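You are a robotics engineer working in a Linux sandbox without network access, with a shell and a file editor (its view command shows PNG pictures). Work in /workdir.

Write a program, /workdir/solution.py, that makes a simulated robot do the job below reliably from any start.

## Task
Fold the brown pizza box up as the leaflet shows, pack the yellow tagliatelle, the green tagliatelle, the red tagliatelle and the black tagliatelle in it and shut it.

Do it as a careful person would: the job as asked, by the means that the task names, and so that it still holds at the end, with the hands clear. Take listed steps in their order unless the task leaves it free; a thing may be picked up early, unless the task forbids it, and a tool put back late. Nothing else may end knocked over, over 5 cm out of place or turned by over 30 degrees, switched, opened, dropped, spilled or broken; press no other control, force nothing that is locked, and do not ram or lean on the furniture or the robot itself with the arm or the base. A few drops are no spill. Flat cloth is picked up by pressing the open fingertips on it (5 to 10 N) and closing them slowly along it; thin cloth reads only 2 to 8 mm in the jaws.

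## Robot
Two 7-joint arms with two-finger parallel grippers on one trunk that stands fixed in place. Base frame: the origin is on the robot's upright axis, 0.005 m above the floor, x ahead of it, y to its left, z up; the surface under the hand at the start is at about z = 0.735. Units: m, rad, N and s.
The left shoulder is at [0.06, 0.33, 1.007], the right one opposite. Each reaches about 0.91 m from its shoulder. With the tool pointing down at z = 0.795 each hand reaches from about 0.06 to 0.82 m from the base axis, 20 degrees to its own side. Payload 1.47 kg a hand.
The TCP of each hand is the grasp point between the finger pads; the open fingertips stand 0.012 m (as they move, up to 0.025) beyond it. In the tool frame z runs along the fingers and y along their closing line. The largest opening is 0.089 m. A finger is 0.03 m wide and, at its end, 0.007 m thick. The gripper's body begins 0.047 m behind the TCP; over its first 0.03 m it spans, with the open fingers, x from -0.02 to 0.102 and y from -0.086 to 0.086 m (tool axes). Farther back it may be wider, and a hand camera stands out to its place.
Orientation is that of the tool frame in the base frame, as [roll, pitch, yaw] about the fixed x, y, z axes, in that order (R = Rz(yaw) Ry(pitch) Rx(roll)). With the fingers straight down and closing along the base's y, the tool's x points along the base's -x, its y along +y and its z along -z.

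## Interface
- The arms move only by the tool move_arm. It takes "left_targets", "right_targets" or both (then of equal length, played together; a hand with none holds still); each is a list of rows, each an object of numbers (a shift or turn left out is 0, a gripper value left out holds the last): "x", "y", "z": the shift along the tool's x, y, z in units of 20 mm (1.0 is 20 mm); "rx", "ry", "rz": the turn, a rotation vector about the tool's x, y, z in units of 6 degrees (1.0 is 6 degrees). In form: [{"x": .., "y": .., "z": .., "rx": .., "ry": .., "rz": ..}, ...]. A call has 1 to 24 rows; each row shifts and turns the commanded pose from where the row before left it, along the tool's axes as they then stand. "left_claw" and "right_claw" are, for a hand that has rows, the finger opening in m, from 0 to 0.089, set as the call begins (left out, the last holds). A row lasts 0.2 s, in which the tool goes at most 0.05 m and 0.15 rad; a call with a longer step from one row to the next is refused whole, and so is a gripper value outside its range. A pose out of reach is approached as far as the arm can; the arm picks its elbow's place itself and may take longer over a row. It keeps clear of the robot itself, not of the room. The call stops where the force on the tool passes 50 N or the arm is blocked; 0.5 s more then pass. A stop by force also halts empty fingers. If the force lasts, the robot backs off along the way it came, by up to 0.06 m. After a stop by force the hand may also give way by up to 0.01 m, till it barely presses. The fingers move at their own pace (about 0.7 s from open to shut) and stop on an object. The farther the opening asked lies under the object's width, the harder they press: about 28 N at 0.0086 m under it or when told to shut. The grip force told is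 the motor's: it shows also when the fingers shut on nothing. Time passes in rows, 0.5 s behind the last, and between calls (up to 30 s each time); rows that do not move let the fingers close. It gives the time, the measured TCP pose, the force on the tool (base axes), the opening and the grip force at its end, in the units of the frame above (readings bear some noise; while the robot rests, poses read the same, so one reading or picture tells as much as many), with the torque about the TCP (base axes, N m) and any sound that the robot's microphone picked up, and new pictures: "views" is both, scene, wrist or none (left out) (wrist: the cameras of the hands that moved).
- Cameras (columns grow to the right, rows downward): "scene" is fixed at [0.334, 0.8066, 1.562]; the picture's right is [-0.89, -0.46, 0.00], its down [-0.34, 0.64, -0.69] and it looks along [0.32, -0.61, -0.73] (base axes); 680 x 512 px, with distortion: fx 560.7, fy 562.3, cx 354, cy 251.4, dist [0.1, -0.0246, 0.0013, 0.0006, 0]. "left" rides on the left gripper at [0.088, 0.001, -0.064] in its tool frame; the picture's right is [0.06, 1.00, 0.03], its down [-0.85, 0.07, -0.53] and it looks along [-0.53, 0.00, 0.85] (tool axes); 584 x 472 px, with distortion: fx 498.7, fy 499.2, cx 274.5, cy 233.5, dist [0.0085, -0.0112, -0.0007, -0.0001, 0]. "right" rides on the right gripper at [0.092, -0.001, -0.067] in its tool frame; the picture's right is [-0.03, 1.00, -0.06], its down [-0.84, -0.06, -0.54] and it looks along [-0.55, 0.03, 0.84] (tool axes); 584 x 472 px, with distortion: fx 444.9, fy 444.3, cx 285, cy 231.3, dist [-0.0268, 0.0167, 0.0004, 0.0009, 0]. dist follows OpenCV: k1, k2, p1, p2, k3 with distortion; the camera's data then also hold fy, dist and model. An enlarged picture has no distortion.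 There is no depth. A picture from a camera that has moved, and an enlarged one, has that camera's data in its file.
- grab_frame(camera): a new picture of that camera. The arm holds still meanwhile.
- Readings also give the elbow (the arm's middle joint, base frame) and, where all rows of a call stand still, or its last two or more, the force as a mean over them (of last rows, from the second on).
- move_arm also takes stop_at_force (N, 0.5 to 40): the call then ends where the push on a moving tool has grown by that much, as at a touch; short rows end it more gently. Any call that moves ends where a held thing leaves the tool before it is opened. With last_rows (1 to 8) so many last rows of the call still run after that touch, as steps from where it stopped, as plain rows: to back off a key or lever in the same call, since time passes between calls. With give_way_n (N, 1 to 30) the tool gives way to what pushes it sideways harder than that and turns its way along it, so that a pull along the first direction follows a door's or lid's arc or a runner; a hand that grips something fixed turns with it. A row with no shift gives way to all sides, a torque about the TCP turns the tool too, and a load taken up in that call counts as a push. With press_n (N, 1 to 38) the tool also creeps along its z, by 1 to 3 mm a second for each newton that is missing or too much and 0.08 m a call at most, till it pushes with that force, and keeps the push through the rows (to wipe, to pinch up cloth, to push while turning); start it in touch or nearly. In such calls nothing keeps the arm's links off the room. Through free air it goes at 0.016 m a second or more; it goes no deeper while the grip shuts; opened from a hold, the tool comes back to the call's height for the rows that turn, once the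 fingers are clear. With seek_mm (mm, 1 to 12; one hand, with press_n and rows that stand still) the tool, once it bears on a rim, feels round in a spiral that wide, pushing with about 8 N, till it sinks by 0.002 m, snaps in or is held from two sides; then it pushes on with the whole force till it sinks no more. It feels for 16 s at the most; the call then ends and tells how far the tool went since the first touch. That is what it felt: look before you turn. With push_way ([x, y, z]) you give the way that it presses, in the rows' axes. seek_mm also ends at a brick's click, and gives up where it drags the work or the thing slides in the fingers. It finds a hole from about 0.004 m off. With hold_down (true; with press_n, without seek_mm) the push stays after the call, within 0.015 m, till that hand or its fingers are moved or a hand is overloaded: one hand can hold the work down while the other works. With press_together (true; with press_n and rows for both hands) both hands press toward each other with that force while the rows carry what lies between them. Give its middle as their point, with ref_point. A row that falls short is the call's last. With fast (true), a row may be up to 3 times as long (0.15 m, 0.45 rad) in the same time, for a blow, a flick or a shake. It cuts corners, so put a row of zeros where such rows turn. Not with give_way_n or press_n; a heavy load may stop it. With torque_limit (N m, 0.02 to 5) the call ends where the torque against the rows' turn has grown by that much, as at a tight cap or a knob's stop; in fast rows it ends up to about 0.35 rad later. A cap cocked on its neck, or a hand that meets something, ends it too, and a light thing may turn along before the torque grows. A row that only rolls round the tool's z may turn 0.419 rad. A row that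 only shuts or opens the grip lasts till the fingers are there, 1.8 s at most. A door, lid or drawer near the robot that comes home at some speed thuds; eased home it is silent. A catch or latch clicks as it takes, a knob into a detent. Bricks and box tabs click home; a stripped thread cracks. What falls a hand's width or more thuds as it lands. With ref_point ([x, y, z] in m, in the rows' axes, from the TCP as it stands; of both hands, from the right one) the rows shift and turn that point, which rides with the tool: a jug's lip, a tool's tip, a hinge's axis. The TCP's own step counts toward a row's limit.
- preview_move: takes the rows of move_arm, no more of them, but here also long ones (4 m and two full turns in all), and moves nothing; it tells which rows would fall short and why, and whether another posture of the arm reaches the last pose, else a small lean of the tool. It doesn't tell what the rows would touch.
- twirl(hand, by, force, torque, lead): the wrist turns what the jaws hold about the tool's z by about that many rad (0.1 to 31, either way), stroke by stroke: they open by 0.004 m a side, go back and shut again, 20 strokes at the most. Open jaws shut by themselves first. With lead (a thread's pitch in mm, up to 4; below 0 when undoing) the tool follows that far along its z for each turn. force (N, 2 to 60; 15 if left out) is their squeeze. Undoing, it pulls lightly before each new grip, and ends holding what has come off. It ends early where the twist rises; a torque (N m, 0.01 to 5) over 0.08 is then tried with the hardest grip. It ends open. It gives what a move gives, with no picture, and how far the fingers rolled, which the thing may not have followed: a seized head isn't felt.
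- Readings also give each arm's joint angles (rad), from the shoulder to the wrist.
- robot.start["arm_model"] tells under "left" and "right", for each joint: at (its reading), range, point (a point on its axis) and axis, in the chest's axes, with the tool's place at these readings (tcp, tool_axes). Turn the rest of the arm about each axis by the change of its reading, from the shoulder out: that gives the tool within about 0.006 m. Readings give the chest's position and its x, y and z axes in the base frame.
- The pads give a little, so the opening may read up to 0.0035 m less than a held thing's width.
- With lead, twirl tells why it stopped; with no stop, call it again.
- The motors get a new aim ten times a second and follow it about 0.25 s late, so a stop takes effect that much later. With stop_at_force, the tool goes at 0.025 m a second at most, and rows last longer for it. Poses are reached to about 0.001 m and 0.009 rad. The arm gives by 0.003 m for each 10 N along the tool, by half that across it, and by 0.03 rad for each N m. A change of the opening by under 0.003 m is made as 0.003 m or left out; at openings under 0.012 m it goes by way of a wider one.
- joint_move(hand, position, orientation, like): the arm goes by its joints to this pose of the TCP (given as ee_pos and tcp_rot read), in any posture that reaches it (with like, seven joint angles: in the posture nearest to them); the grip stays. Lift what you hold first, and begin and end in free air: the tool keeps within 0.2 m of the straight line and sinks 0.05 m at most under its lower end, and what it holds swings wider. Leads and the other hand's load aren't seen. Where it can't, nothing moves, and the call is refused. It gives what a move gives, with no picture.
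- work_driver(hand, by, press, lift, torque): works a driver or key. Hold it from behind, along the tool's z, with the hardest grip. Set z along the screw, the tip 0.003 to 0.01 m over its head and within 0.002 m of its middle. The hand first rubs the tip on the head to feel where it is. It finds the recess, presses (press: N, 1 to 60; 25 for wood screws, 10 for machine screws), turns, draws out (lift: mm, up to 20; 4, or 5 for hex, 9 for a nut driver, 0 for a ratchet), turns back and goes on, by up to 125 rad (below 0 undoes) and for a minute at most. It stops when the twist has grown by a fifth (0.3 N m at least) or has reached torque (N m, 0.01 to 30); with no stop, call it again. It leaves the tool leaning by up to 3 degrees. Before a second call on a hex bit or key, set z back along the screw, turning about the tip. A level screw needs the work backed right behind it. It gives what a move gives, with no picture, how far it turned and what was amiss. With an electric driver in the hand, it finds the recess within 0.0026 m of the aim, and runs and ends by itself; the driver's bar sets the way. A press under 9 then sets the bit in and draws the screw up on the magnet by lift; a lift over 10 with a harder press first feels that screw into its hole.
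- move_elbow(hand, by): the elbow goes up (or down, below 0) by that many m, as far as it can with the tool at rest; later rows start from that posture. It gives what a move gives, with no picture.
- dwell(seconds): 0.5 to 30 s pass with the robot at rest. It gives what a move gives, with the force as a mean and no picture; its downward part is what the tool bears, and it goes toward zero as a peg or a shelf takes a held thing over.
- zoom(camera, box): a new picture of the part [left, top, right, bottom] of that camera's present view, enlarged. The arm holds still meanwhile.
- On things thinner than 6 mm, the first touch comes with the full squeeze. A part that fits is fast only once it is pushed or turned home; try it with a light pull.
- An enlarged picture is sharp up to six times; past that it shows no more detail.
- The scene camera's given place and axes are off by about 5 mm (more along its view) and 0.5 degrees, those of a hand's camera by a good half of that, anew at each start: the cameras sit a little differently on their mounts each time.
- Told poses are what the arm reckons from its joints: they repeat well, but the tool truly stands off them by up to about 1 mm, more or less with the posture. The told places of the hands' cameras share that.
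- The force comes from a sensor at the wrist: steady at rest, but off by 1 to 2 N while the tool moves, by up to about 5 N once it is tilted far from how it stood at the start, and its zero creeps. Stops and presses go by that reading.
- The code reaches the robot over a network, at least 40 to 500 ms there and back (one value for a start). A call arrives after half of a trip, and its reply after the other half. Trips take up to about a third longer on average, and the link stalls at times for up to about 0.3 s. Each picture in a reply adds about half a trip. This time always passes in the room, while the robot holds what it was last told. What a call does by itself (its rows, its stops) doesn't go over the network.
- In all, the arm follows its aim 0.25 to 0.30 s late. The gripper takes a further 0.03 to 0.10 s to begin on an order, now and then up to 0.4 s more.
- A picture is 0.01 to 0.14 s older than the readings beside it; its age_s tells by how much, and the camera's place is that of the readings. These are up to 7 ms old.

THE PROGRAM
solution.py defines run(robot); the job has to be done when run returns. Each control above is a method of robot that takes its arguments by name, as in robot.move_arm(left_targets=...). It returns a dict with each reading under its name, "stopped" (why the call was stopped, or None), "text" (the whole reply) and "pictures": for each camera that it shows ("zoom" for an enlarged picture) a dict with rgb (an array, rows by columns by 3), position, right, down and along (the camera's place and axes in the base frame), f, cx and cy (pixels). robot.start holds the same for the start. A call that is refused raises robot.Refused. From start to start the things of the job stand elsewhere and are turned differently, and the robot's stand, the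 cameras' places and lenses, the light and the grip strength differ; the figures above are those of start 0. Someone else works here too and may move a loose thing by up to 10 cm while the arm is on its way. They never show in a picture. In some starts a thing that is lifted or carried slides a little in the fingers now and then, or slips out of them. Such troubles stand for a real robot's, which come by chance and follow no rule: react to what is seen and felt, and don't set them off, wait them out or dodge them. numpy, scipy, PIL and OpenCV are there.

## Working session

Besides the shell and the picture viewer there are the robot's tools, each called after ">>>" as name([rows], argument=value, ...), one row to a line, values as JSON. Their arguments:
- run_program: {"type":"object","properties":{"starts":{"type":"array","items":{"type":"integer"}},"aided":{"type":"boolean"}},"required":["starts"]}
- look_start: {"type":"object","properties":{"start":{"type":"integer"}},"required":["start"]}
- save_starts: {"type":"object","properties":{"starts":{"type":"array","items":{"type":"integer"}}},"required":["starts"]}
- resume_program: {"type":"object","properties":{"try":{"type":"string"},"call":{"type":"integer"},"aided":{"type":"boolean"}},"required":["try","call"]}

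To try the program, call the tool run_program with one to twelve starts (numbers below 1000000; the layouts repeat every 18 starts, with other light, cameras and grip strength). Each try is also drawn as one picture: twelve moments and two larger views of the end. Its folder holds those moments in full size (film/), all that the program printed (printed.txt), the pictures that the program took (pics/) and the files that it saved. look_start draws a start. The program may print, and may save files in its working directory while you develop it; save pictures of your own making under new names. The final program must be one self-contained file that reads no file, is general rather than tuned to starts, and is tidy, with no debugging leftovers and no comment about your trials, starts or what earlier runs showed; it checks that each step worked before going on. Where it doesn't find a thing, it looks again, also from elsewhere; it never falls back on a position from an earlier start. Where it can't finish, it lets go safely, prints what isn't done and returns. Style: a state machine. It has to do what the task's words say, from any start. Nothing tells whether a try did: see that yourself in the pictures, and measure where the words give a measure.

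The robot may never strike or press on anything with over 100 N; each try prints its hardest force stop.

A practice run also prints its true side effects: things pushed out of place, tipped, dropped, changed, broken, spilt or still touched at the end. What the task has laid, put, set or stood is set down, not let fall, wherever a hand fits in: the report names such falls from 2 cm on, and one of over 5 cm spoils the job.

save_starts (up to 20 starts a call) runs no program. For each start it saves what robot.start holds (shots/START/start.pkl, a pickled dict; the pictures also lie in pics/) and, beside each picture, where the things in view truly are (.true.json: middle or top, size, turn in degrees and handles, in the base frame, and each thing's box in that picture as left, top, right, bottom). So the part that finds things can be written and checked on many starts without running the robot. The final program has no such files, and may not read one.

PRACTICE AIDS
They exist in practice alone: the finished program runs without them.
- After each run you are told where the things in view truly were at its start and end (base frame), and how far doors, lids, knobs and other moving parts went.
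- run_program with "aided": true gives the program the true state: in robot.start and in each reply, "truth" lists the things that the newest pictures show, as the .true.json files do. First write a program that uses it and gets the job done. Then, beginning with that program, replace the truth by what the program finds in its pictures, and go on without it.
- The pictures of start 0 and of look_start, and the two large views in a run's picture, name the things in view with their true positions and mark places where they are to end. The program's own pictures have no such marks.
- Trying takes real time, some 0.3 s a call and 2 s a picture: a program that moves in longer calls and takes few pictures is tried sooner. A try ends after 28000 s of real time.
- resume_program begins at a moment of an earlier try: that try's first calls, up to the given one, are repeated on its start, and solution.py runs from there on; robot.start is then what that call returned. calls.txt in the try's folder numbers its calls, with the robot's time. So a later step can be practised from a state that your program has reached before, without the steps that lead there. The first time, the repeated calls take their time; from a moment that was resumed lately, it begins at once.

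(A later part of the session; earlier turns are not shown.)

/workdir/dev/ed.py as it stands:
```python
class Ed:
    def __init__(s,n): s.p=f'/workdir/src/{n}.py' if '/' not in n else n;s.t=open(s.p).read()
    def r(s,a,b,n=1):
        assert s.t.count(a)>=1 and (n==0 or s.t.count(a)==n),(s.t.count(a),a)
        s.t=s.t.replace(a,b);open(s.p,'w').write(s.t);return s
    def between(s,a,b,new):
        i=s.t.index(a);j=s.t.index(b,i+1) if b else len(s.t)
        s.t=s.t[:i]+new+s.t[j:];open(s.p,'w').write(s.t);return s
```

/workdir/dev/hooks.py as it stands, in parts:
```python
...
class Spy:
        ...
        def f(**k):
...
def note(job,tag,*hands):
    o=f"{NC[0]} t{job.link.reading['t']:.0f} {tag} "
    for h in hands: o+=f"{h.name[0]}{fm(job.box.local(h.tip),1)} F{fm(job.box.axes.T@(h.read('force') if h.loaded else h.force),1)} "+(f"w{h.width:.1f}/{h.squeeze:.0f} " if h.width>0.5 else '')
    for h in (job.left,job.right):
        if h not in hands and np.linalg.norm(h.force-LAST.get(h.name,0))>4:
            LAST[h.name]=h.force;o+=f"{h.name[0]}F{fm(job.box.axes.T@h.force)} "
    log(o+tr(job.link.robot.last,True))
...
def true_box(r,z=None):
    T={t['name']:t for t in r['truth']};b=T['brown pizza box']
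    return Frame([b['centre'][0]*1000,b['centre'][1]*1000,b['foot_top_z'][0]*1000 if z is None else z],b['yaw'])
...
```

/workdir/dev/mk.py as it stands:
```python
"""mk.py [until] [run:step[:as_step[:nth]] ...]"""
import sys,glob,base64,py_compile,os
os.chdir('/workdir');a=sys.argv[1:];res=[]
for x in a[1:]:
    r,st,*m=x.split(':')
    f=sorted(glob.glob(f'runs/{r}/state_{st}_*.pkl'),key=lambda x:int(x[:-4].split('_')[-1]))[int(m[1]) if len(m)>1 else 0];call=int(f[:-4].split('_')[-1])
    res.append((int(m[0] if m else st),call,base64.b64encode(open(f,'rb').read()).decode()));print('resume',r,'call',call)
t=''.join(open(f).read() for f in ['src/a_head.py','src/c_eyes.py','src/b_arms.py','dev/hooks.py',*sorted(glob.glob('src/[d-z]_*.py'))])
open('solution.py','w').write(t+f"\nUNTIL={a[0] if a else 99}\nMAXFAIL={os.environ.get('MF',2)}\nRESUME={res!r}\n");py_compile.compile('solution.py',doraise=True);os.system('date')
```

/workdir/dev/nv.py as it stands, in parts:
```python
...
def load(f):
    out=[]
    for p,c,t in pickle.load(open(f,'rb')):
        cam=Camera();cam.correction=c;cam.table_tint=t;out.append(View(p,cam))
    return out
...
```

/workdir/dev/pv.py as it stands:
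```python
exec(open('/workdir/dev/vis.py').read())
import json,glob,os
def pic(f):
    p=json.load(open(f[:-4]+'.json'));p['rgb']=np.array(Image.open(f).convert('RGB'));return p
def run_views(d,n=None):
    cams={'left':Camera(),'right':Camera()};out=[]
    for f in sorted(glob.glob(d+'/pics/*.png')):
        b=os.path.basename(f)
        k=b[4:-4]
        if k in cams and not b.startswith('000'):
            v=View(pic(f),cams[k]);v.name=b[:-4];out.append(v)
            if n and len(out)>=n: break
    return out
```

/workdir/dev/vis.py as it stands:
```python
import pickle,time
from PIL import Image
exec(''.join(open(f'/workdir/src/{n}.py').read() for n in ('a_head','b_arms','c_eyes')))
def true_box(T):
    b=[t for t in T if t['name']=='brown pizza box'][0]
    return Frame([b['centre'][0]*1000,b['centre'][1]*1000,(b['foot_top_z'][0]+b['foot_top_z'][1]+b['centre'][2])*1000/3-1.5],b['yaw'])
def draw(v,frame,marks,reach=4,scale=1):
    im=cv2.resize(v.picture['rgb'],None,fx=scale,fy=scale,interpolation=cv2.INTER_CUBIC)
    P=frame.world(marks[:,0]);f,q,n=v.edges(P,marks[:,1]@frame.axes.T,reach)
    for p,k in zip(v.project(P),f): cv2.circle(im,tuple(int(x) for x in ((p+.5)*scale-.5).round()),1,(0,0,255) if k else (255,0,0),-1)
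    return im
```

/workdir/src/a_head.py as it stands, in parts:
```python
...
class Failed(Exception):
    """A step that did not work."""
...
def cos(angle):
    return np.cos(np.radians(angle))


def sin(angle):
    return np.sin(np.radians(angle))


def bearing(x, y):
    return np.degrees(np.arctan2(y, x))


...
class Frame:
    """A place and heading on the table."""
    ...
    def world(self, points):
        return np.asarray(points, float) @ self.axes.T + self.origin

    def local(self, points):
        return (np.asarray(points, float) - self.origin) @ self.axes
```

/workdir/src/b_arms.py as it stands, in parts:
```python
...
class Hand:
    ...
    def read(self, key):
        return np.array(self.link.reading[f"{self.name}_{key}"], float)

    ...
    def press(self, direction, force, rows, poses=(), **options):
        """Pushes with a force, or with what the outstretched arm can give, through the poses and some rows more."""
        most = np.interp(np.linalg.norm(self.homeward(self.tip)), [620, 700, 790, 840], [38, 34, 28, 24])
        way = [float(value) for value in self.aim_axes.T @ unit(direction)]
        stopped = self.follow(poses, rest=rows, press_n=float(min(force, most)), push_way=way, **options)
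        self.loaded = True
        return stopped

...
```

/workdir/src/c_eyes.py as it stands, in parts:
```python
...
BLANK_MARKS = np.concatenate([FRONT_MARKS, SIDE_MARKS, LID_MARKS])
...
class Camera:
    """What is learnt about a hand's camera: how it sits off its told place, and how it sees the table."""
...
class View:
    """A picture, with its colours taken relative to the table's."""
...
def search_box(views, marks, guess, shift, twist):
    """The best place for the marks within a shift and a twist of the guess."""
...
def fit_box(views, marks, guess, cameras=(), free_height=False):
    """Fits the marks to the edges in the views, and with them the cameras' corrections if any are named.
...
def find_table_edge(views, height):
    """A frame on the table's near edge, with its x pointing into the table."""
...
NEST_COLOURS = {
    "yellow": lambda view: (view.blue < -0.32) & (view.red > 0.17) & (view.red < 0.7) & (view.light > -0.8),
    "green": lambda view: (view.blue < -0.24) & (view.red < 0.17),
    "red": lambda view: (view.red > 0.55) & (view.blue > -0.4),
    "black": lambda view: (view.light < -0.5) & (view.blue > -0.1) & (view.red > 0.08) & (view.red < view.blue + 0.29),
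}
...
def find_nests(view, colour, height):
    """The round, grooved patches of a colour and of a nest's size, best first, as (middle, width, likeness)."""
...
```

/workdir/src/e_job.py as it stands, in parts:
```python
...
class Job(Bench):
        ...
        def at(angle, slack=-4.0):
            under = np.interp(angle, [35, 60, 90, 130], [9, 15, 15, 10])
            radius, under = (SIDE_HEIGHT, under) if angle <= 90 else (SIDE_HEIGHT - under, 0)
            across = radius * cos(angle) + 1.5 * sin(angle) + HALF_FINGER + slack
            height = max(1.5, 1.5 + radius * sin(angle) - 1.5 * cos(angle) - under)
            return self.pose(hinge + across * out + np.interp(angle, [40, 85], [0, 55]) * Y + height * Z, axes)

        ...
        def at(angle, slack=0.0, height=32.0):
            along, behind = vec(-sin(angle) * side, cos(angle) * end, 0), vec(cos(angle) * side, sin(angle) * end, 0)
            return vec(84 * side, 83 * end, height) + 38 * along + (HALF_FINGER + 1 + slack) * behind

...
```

```bash
cd /workdir && cat > dev/colstat.py <<'E'
exec(open('/workdir/dev/pv.py').read())
import sys
from multiprocessing import Pool
L=pickle.load(open('/workdir/tmp/layouts.pkl','rb'))
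def one(n):
    lay=L[n%18];out=[]
    S=json.load(open(f'/workdir/shots/{n}/pics/000_scene.true.json'))['things']
    box=true_box(S);z=box.origin[2]
    edge=Frame((*lay['edge'][0][:2],z),lay['edge'][1])
    nests=[np.array(t['centre'])*1000 for t in S if t['name']=='tagliatelle']
    for h in('left','right'):
        v=View(pic(f'/workdir/shots/{n}/pics/000_{h}.png'),Camera())
        def st(P):
            ok=v.at(v.shown,P)>0.99
            if ok.sum()<20: return None
            return np.array([np.percentile(v.at(im,P[ok]),[10,50,90]) for im in (v.red,v.blue,v.light)]),v.at(v.card,P[ok]).mean(),v.at(v.table,P[ok]).mean()
        g=np.mgrid[-70:70:4,-190:340:4,3:4].reshape(3,-1).T
        card=st(box.world(g))
        g=edge.world(np.mgrid[10:400:5,-300:600:5,0:1].reshape(3,-1).T)
        l=box.local(g);k=(abs(l[:,0])>145)|(l[:,1]<-210)|(l[:,1]>360)
        for m in nests: k&=np.linalg.norm(g-m,axis=1)>55
        table=st(g[k])
        g=edge.world(np.mgrid[-30:-8:2,-300:600:5,0:1].reshape(3,-1).T)
        l=box.local(g);k=(abs(l[:,0])>145)|(l[:,1]<-210)|(l[:,1]>360)
        floor=st(g[k])
        N=[]
        found={c:find_nests(v,c,z) for c in NEST_COLOURS}
        for m in nests:
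            a=np.linspace(0,6.28,40);ring=m+np.c_[34*np.cos(a),34*np.sin(a),0*a]
            if (v.at(v.shown,ring)>0.99).all():
                g=np.mgrid[-20:21:1,-20:21:1,10:11].reshape(3,-1).T;g=m+g[np.hypot(g[:,0],g[:,1])<21]
                sh={c:v.at(f(v),g).mean() for c,f in NEST_COLOURS.items()}
                c=max(sh,key=sh.get)
                hit=[x for x in found[c] if np.linalg.norm((x[0]-m)[:2])<10]
                N.append((c,sh,st(g)[0],hit))
        fp=[(c,x) for c in found for x in found[c] if min(np.linalg.norm((x[0]-m)[:2]) for m in nests)>10]
        out.append(dict(n=n,h=h,tint=v.camera.table_tint,card=card,table=table,floor=floor,N=N,fp=fp,off=np.linalg.norm((box.origin-lay['box'][0])[:2]),mean=v.picture['rgb'].mean()))
    return out
if __name__=='__main__':
    ns=sorted(int(x) for x in os.listdir('/workdir/shots'))
    with Pool(6) as p: R=sum(p.map(one,ns),[])
    pickle.dump(R,open('/workdir/tmp/colstat.pkl','wb'))
    np.set_printoptions(precision=2,suppress=True,linewidth=160)
    q=[0,3,25,50,75,97,100]
    print('n',len(R),'layout off',max(r['off'] for r in R),'mean',np.percentile([r['mean'] for r in R],q))
    for k in('table','card','floor'):
        A=[r[k] for r in R if r[k]]
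        print(k,len(A))
        for i,nm in enumerate(('red','blue','light')): print('  ',nm,np.percentile([a[0][i,1] for a in A],q))
        print('   card share',np.percentile([a[1] for a in A],q),'table share',np.percentile([a[2] for a in A],q))
    for c in NEST_COLOURS:
        A=[(r['n'],r['h'],x) for r in R for x in r['N'] if x[0]==c]
        print(c,len(A),'share',np.percentile([x[1][c] for _,_,x in A],q),'other',max(v for _,_,x in A for k,v in x[1].items() if k!=c))
        for i,nm in enumerate(('red','blue','light')): print('  ',nm,np.percentile([x[2][i,1] for _,_,x in A],q))
        print('   like',np.percentile([x[3][0][2] for _,_,x in A if x[3]],q),'missed',[(n,h,round(float(x[1][c]),2)) for n,h,x in A if not x[3]])
    print('FP',[(r['n'],r['h'],c,x[0].round()) for r in R for c,x in r['fp']])
E
nproc; time python3 dev/colstat.py
```

```text
2
n 192 layout off 1.0 mean [ 78.99  89.18 104.95 114.06 126.83 150.58 161.34]
table 188
   red [-0.23 -0.01 -0.01 -0.   -0.    0.    0.  ]
   blue [-0.1  -0.01 -0.   -0.   -0.    0.    0.01]
   light [-0.44  0.    0.01  0.02  0.03  0.06  0.09]
   card share [0.   0.   0.   0.   0.   0.03 0.15] table share [0.   0.88 0.98 1.   1.   1.   1.  ]
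card 177
   red [0.25 0.27 0.3  0.33 0.36 0.4  0.43]
   blue [-0.31 -0.24 -0.16 -0.12 -0.09 -0.04  0.02]
   light [0.03 0.07 0.19 0.25 0.34 0.42 0.45]
   card share [0.99 0.99 1.   1.   1.   1.   1.  ] table share [0.   0.   0.   0.   0.   0.   0.01]
floor 118
   red [0.01 0.22 0.31 0.36 0.41 0.52 0.59]
   blue [-0.74 -0.35 -0.16 -0.05  0.01  0.1   0.16]
   light [-1.61 -1.49 -1.29 -1.11 -1.01 -0.33  0.51]
   card share [0.   0.   0.   0.   0.01 0.12 0.93] table share [0.   0.   0.   0.   0.   0.09 0.9 ]
yellow 97 share [0.59 0.68 0.85 0.92 0.96 0.99 1.  ] other 0.029820094
   red [0.26 0.3  0.33 0.36 0.39 0.45 0.49]
   blue [-1.   -0.84 -0.68 -0.6  -0.52 -0.43 -0.4 ]
   light [-0.21 -0.16 -0.05  0.03  0.09  0.16  0.25]
   like [0.88 0.9  0.92 0.93 0.96 0.98 0.98] missed [(0, 'right', 0.97), (14, 'right', 0.59), (162, 'right', 0.96)]
green 92 share [0.5  0.76 0.9  0.97 1.   1.   1.  ] other 0.0
   red [-0.12 -0.11 -0.08 -0.06 -0.04 -0.    0.02]
   blue [-0.71 -0.68 -0.59 -0.55 -0.48 -0.43 -0.24]
   light [-0.52 -0.44 -0.28 -0.23 -0.15 -0.05  0.03]
   like [0.84 0.86 0.93 0.94 0.96 0.97 0.98] missed [(14, 'right', 0.5), (134, 'right', 0.92), (136, 'left', 1.0)]
red 90 share [0.64 0.75 0.91 0.98 1.   1.   1.  ] other 0.001519438
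   red [0.85 0.89 0.95 1.   1.06 1.14 1.18]
   blue [-0.36 -0.19 -0.08 -0.    0.07  0.23  0.27]
   light [-1.19 -1.15 -1.02 -0.93 -0.87 -0.73 -0.69]
   like [0.87 0.9  0.94 0.95 0.96 0.97 0.98] missed [(14, 'right', 0.64)]
black 85 share [0.66 0.75 0.88 0.95 0.99 1.   1.  ] other 0.0
   red [0.14 0.15 0.17 0.19 0.21 0.24 0.28]
   blue [0.05 0.06 0.11 0.13 0.16 0.21 0.22]
   light [-1.34 -1.27 -1.13 -1.06 -0.99 -0.89 -0.85]
   like [0.89 0.9  0.93 0.95 0.96 0.97 0.97] missed [(9, 'right', 1.0), (12, 'left', 0.97), (113, 'right', 0.77), (119, 'left', 0.84), (130, 'left', 0.72), (152, 'left', 0.99), (155, 'right', 0.66), (167, 'right', 0.89), (174, 'left', 0.94)]
FP [(9, 'right', 'red', array([709.,  18., 752.])), (9, 'right', 'black', array([ 684., -109.,  752.])), (14, 'right', 'yellow', array([536., -57., 752.])), (14, 'right', 'red', array([642., -25., 752.])), (113, 'left', 'black', array([ 720., -182.,  754.])), (127, 'left', 'green', array([ 699., -154.,  755.])), (155, 'right', 'black', array([784., -64., 750.]))]
real	0m45.160s
user	1m16.358s
sys	0m11.263s
```

```bash
cd /workdir && python3 - <<'E'
exec(open('/workdir/dev/pv.py').read())
R=pickle.load(open('tmp/colstat.pkl','rb'))
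np.set_printoptions(precision=2,suppress=True,linewidth=160)
for r in R:
    if r['table'] and r['table'][2]<0.9: print('T',r['n'],r['h'],r['tint'],r['table'][0][:,1],r['table'][1:])
for r in R:
    if r['floor'] and r['floor'][0][2,1]>-0.7: print('F',r['n'],r['h'],r['floor'][0][:,1],np.array(r['floor'][1:]))
sel=[(0,'right'),(14,'right'),(162,'right'),(134,'right'),(136,'left'),(9,'right'),(12,'left'),(113,'right'),(119,'left'),(130,'left'),(152,'left'),(155,'right'),(167,'right'),(174,'left'),(113,'left'),(127,'left')]
ims=[]
for n,h in sel:
    v=View(pic(f'shots/{n}/pics/000_{h}.png'),Camera());im=v.picture['rgb'].copy()
    for c,rgb in zip(NEST_COLOURS,((255,255,0),(0,255,0),(255,0,0),(0,0,255))):
        m=NEST_COLOURS[c](v);im[m]=(im[m]*0.5+np.array(rgb)*0.5)
    cv2.putText(im,f'{n}{h[0]}',(10,40),0,1.3,(255,255,255),3);ims.append(cv2.resize(im,(450,364),interpolation=cv2.INTER_AREA))
Image.fromarray(np.vstack([np.hstack(ims[k:k+4]) for k in range(0,16,4)])).save('tmp/o.png')
E
```

```text
T 10 right [-0.14 -0.21] [-0. -0. -0.] (np.float32(0.1504753), np.float32(0.815311))
T 14 right [-0.11 -0.24] [-0.   -0.    0.01] (np.float32(0.0008312833), np.float32(0.8989098))
T 100 right [-0.01 -0.11] [-0.   -0.    0.01] (np.float32(0.0025315161), np.float32(0.87590635))
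T 104 right [-0.14 -0.11] [-0.   -0.    0.01] (np.float32(0.001700885), np.float32(0.894942))
T 118 right [-0.12 -0.23] [-0.   -0.01  0.  ] (np.float32(7.6007536e-06), np.float32(0.8292494))
T 130 right [ 0.15 -0.19] [-0.23 -0.1  -0.44] (np.float32(0.0), np.float32(0.0))
T 133 left [-0.1  -0.32] [-0.   -0.    0.01] (np.float32(0.0004195066), np.float32(0.882976))
T 135 right [-0.09 -0.25] [-0.   -0.    0.01] (np.float32(0.0009491449), np.float32(0.8994522))
T 136 right [-0.19 -0.11] [-0.   -0.    0.02] (np.float32(0.1115736), np.float32(0.8455319))
T 154 right [-0.17 -0.28] [-0.   -0.    0.02] (np.float32(7.843324e-05), np.float32(0.8390299))
T 169 left [-0.14 -0.07] [-0.   -0.    0.01] (np.float32(0.10763911), np.float32(0.88365525))
T 176 right [-0.11 -0.12] [-0.   -0.    0.01] (np.float32(0.032979652), np.float32(0.89696205))
F 16 right [ 0.32  0.1  -0.35] [0. 0.]
F 100 right [0.18 0.13 0.51] [0. 0.]
F 132 left [ 0.21 -0.05 -0.64] [0.03 0.  ]
F 140 right [ 0.23  0.04 -0.  ] [0.93 0.  ]
F 157 right [ 0.01 -0.   -0.32] [0.  0.9]
F 158 right [ 0.22  0.16 -0.37] [0. 0.]
F 163 right [ 0.23  0.07 -0.24] [0.15 0.  ]
F 174 left [ 0.23  0.1  -0.66] [0. 0.]
```

View /workdir/tmp/o.png

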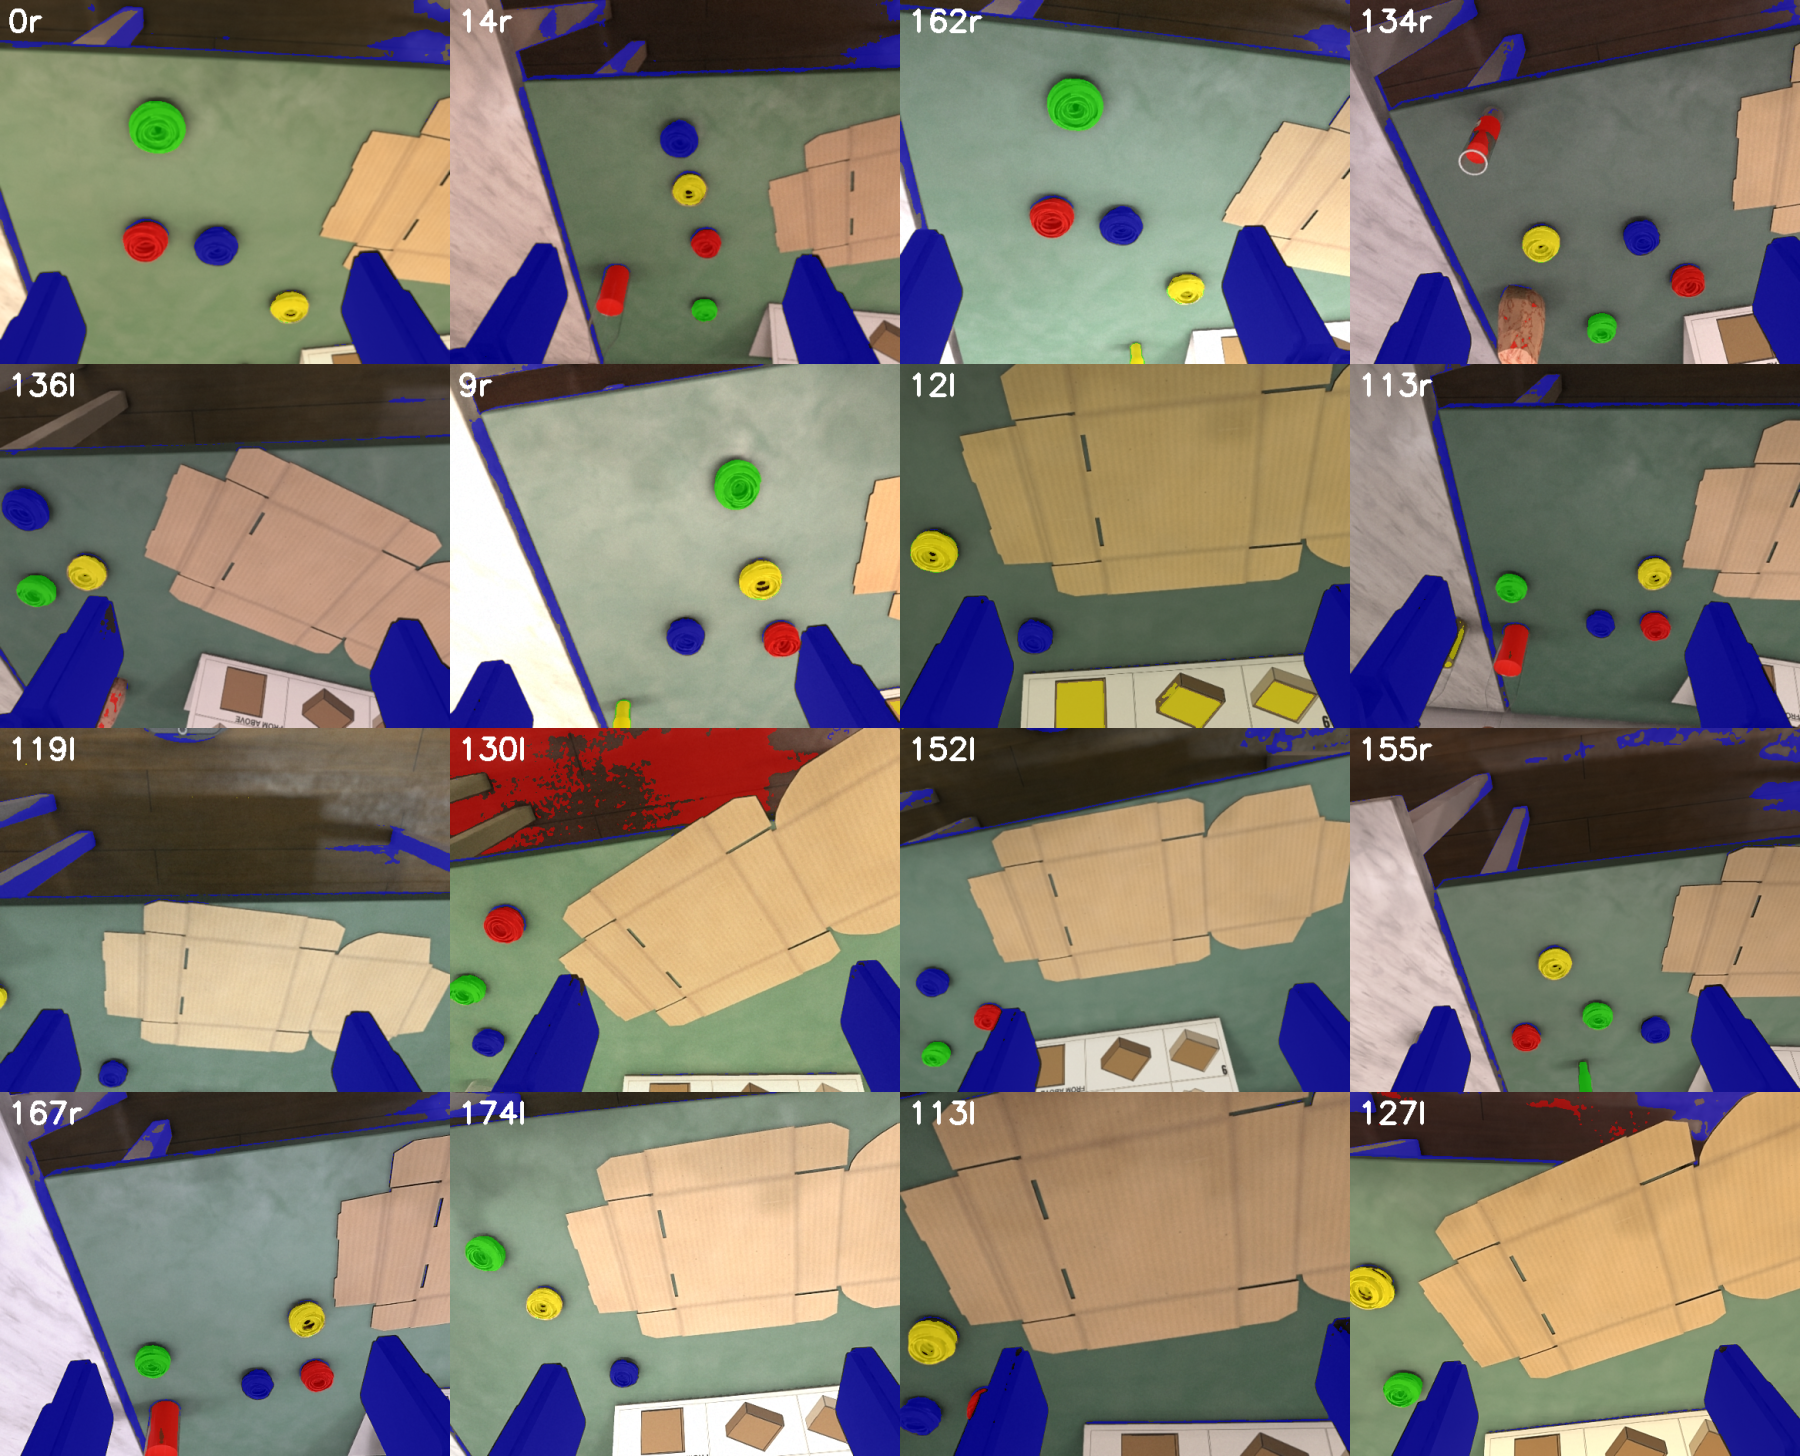

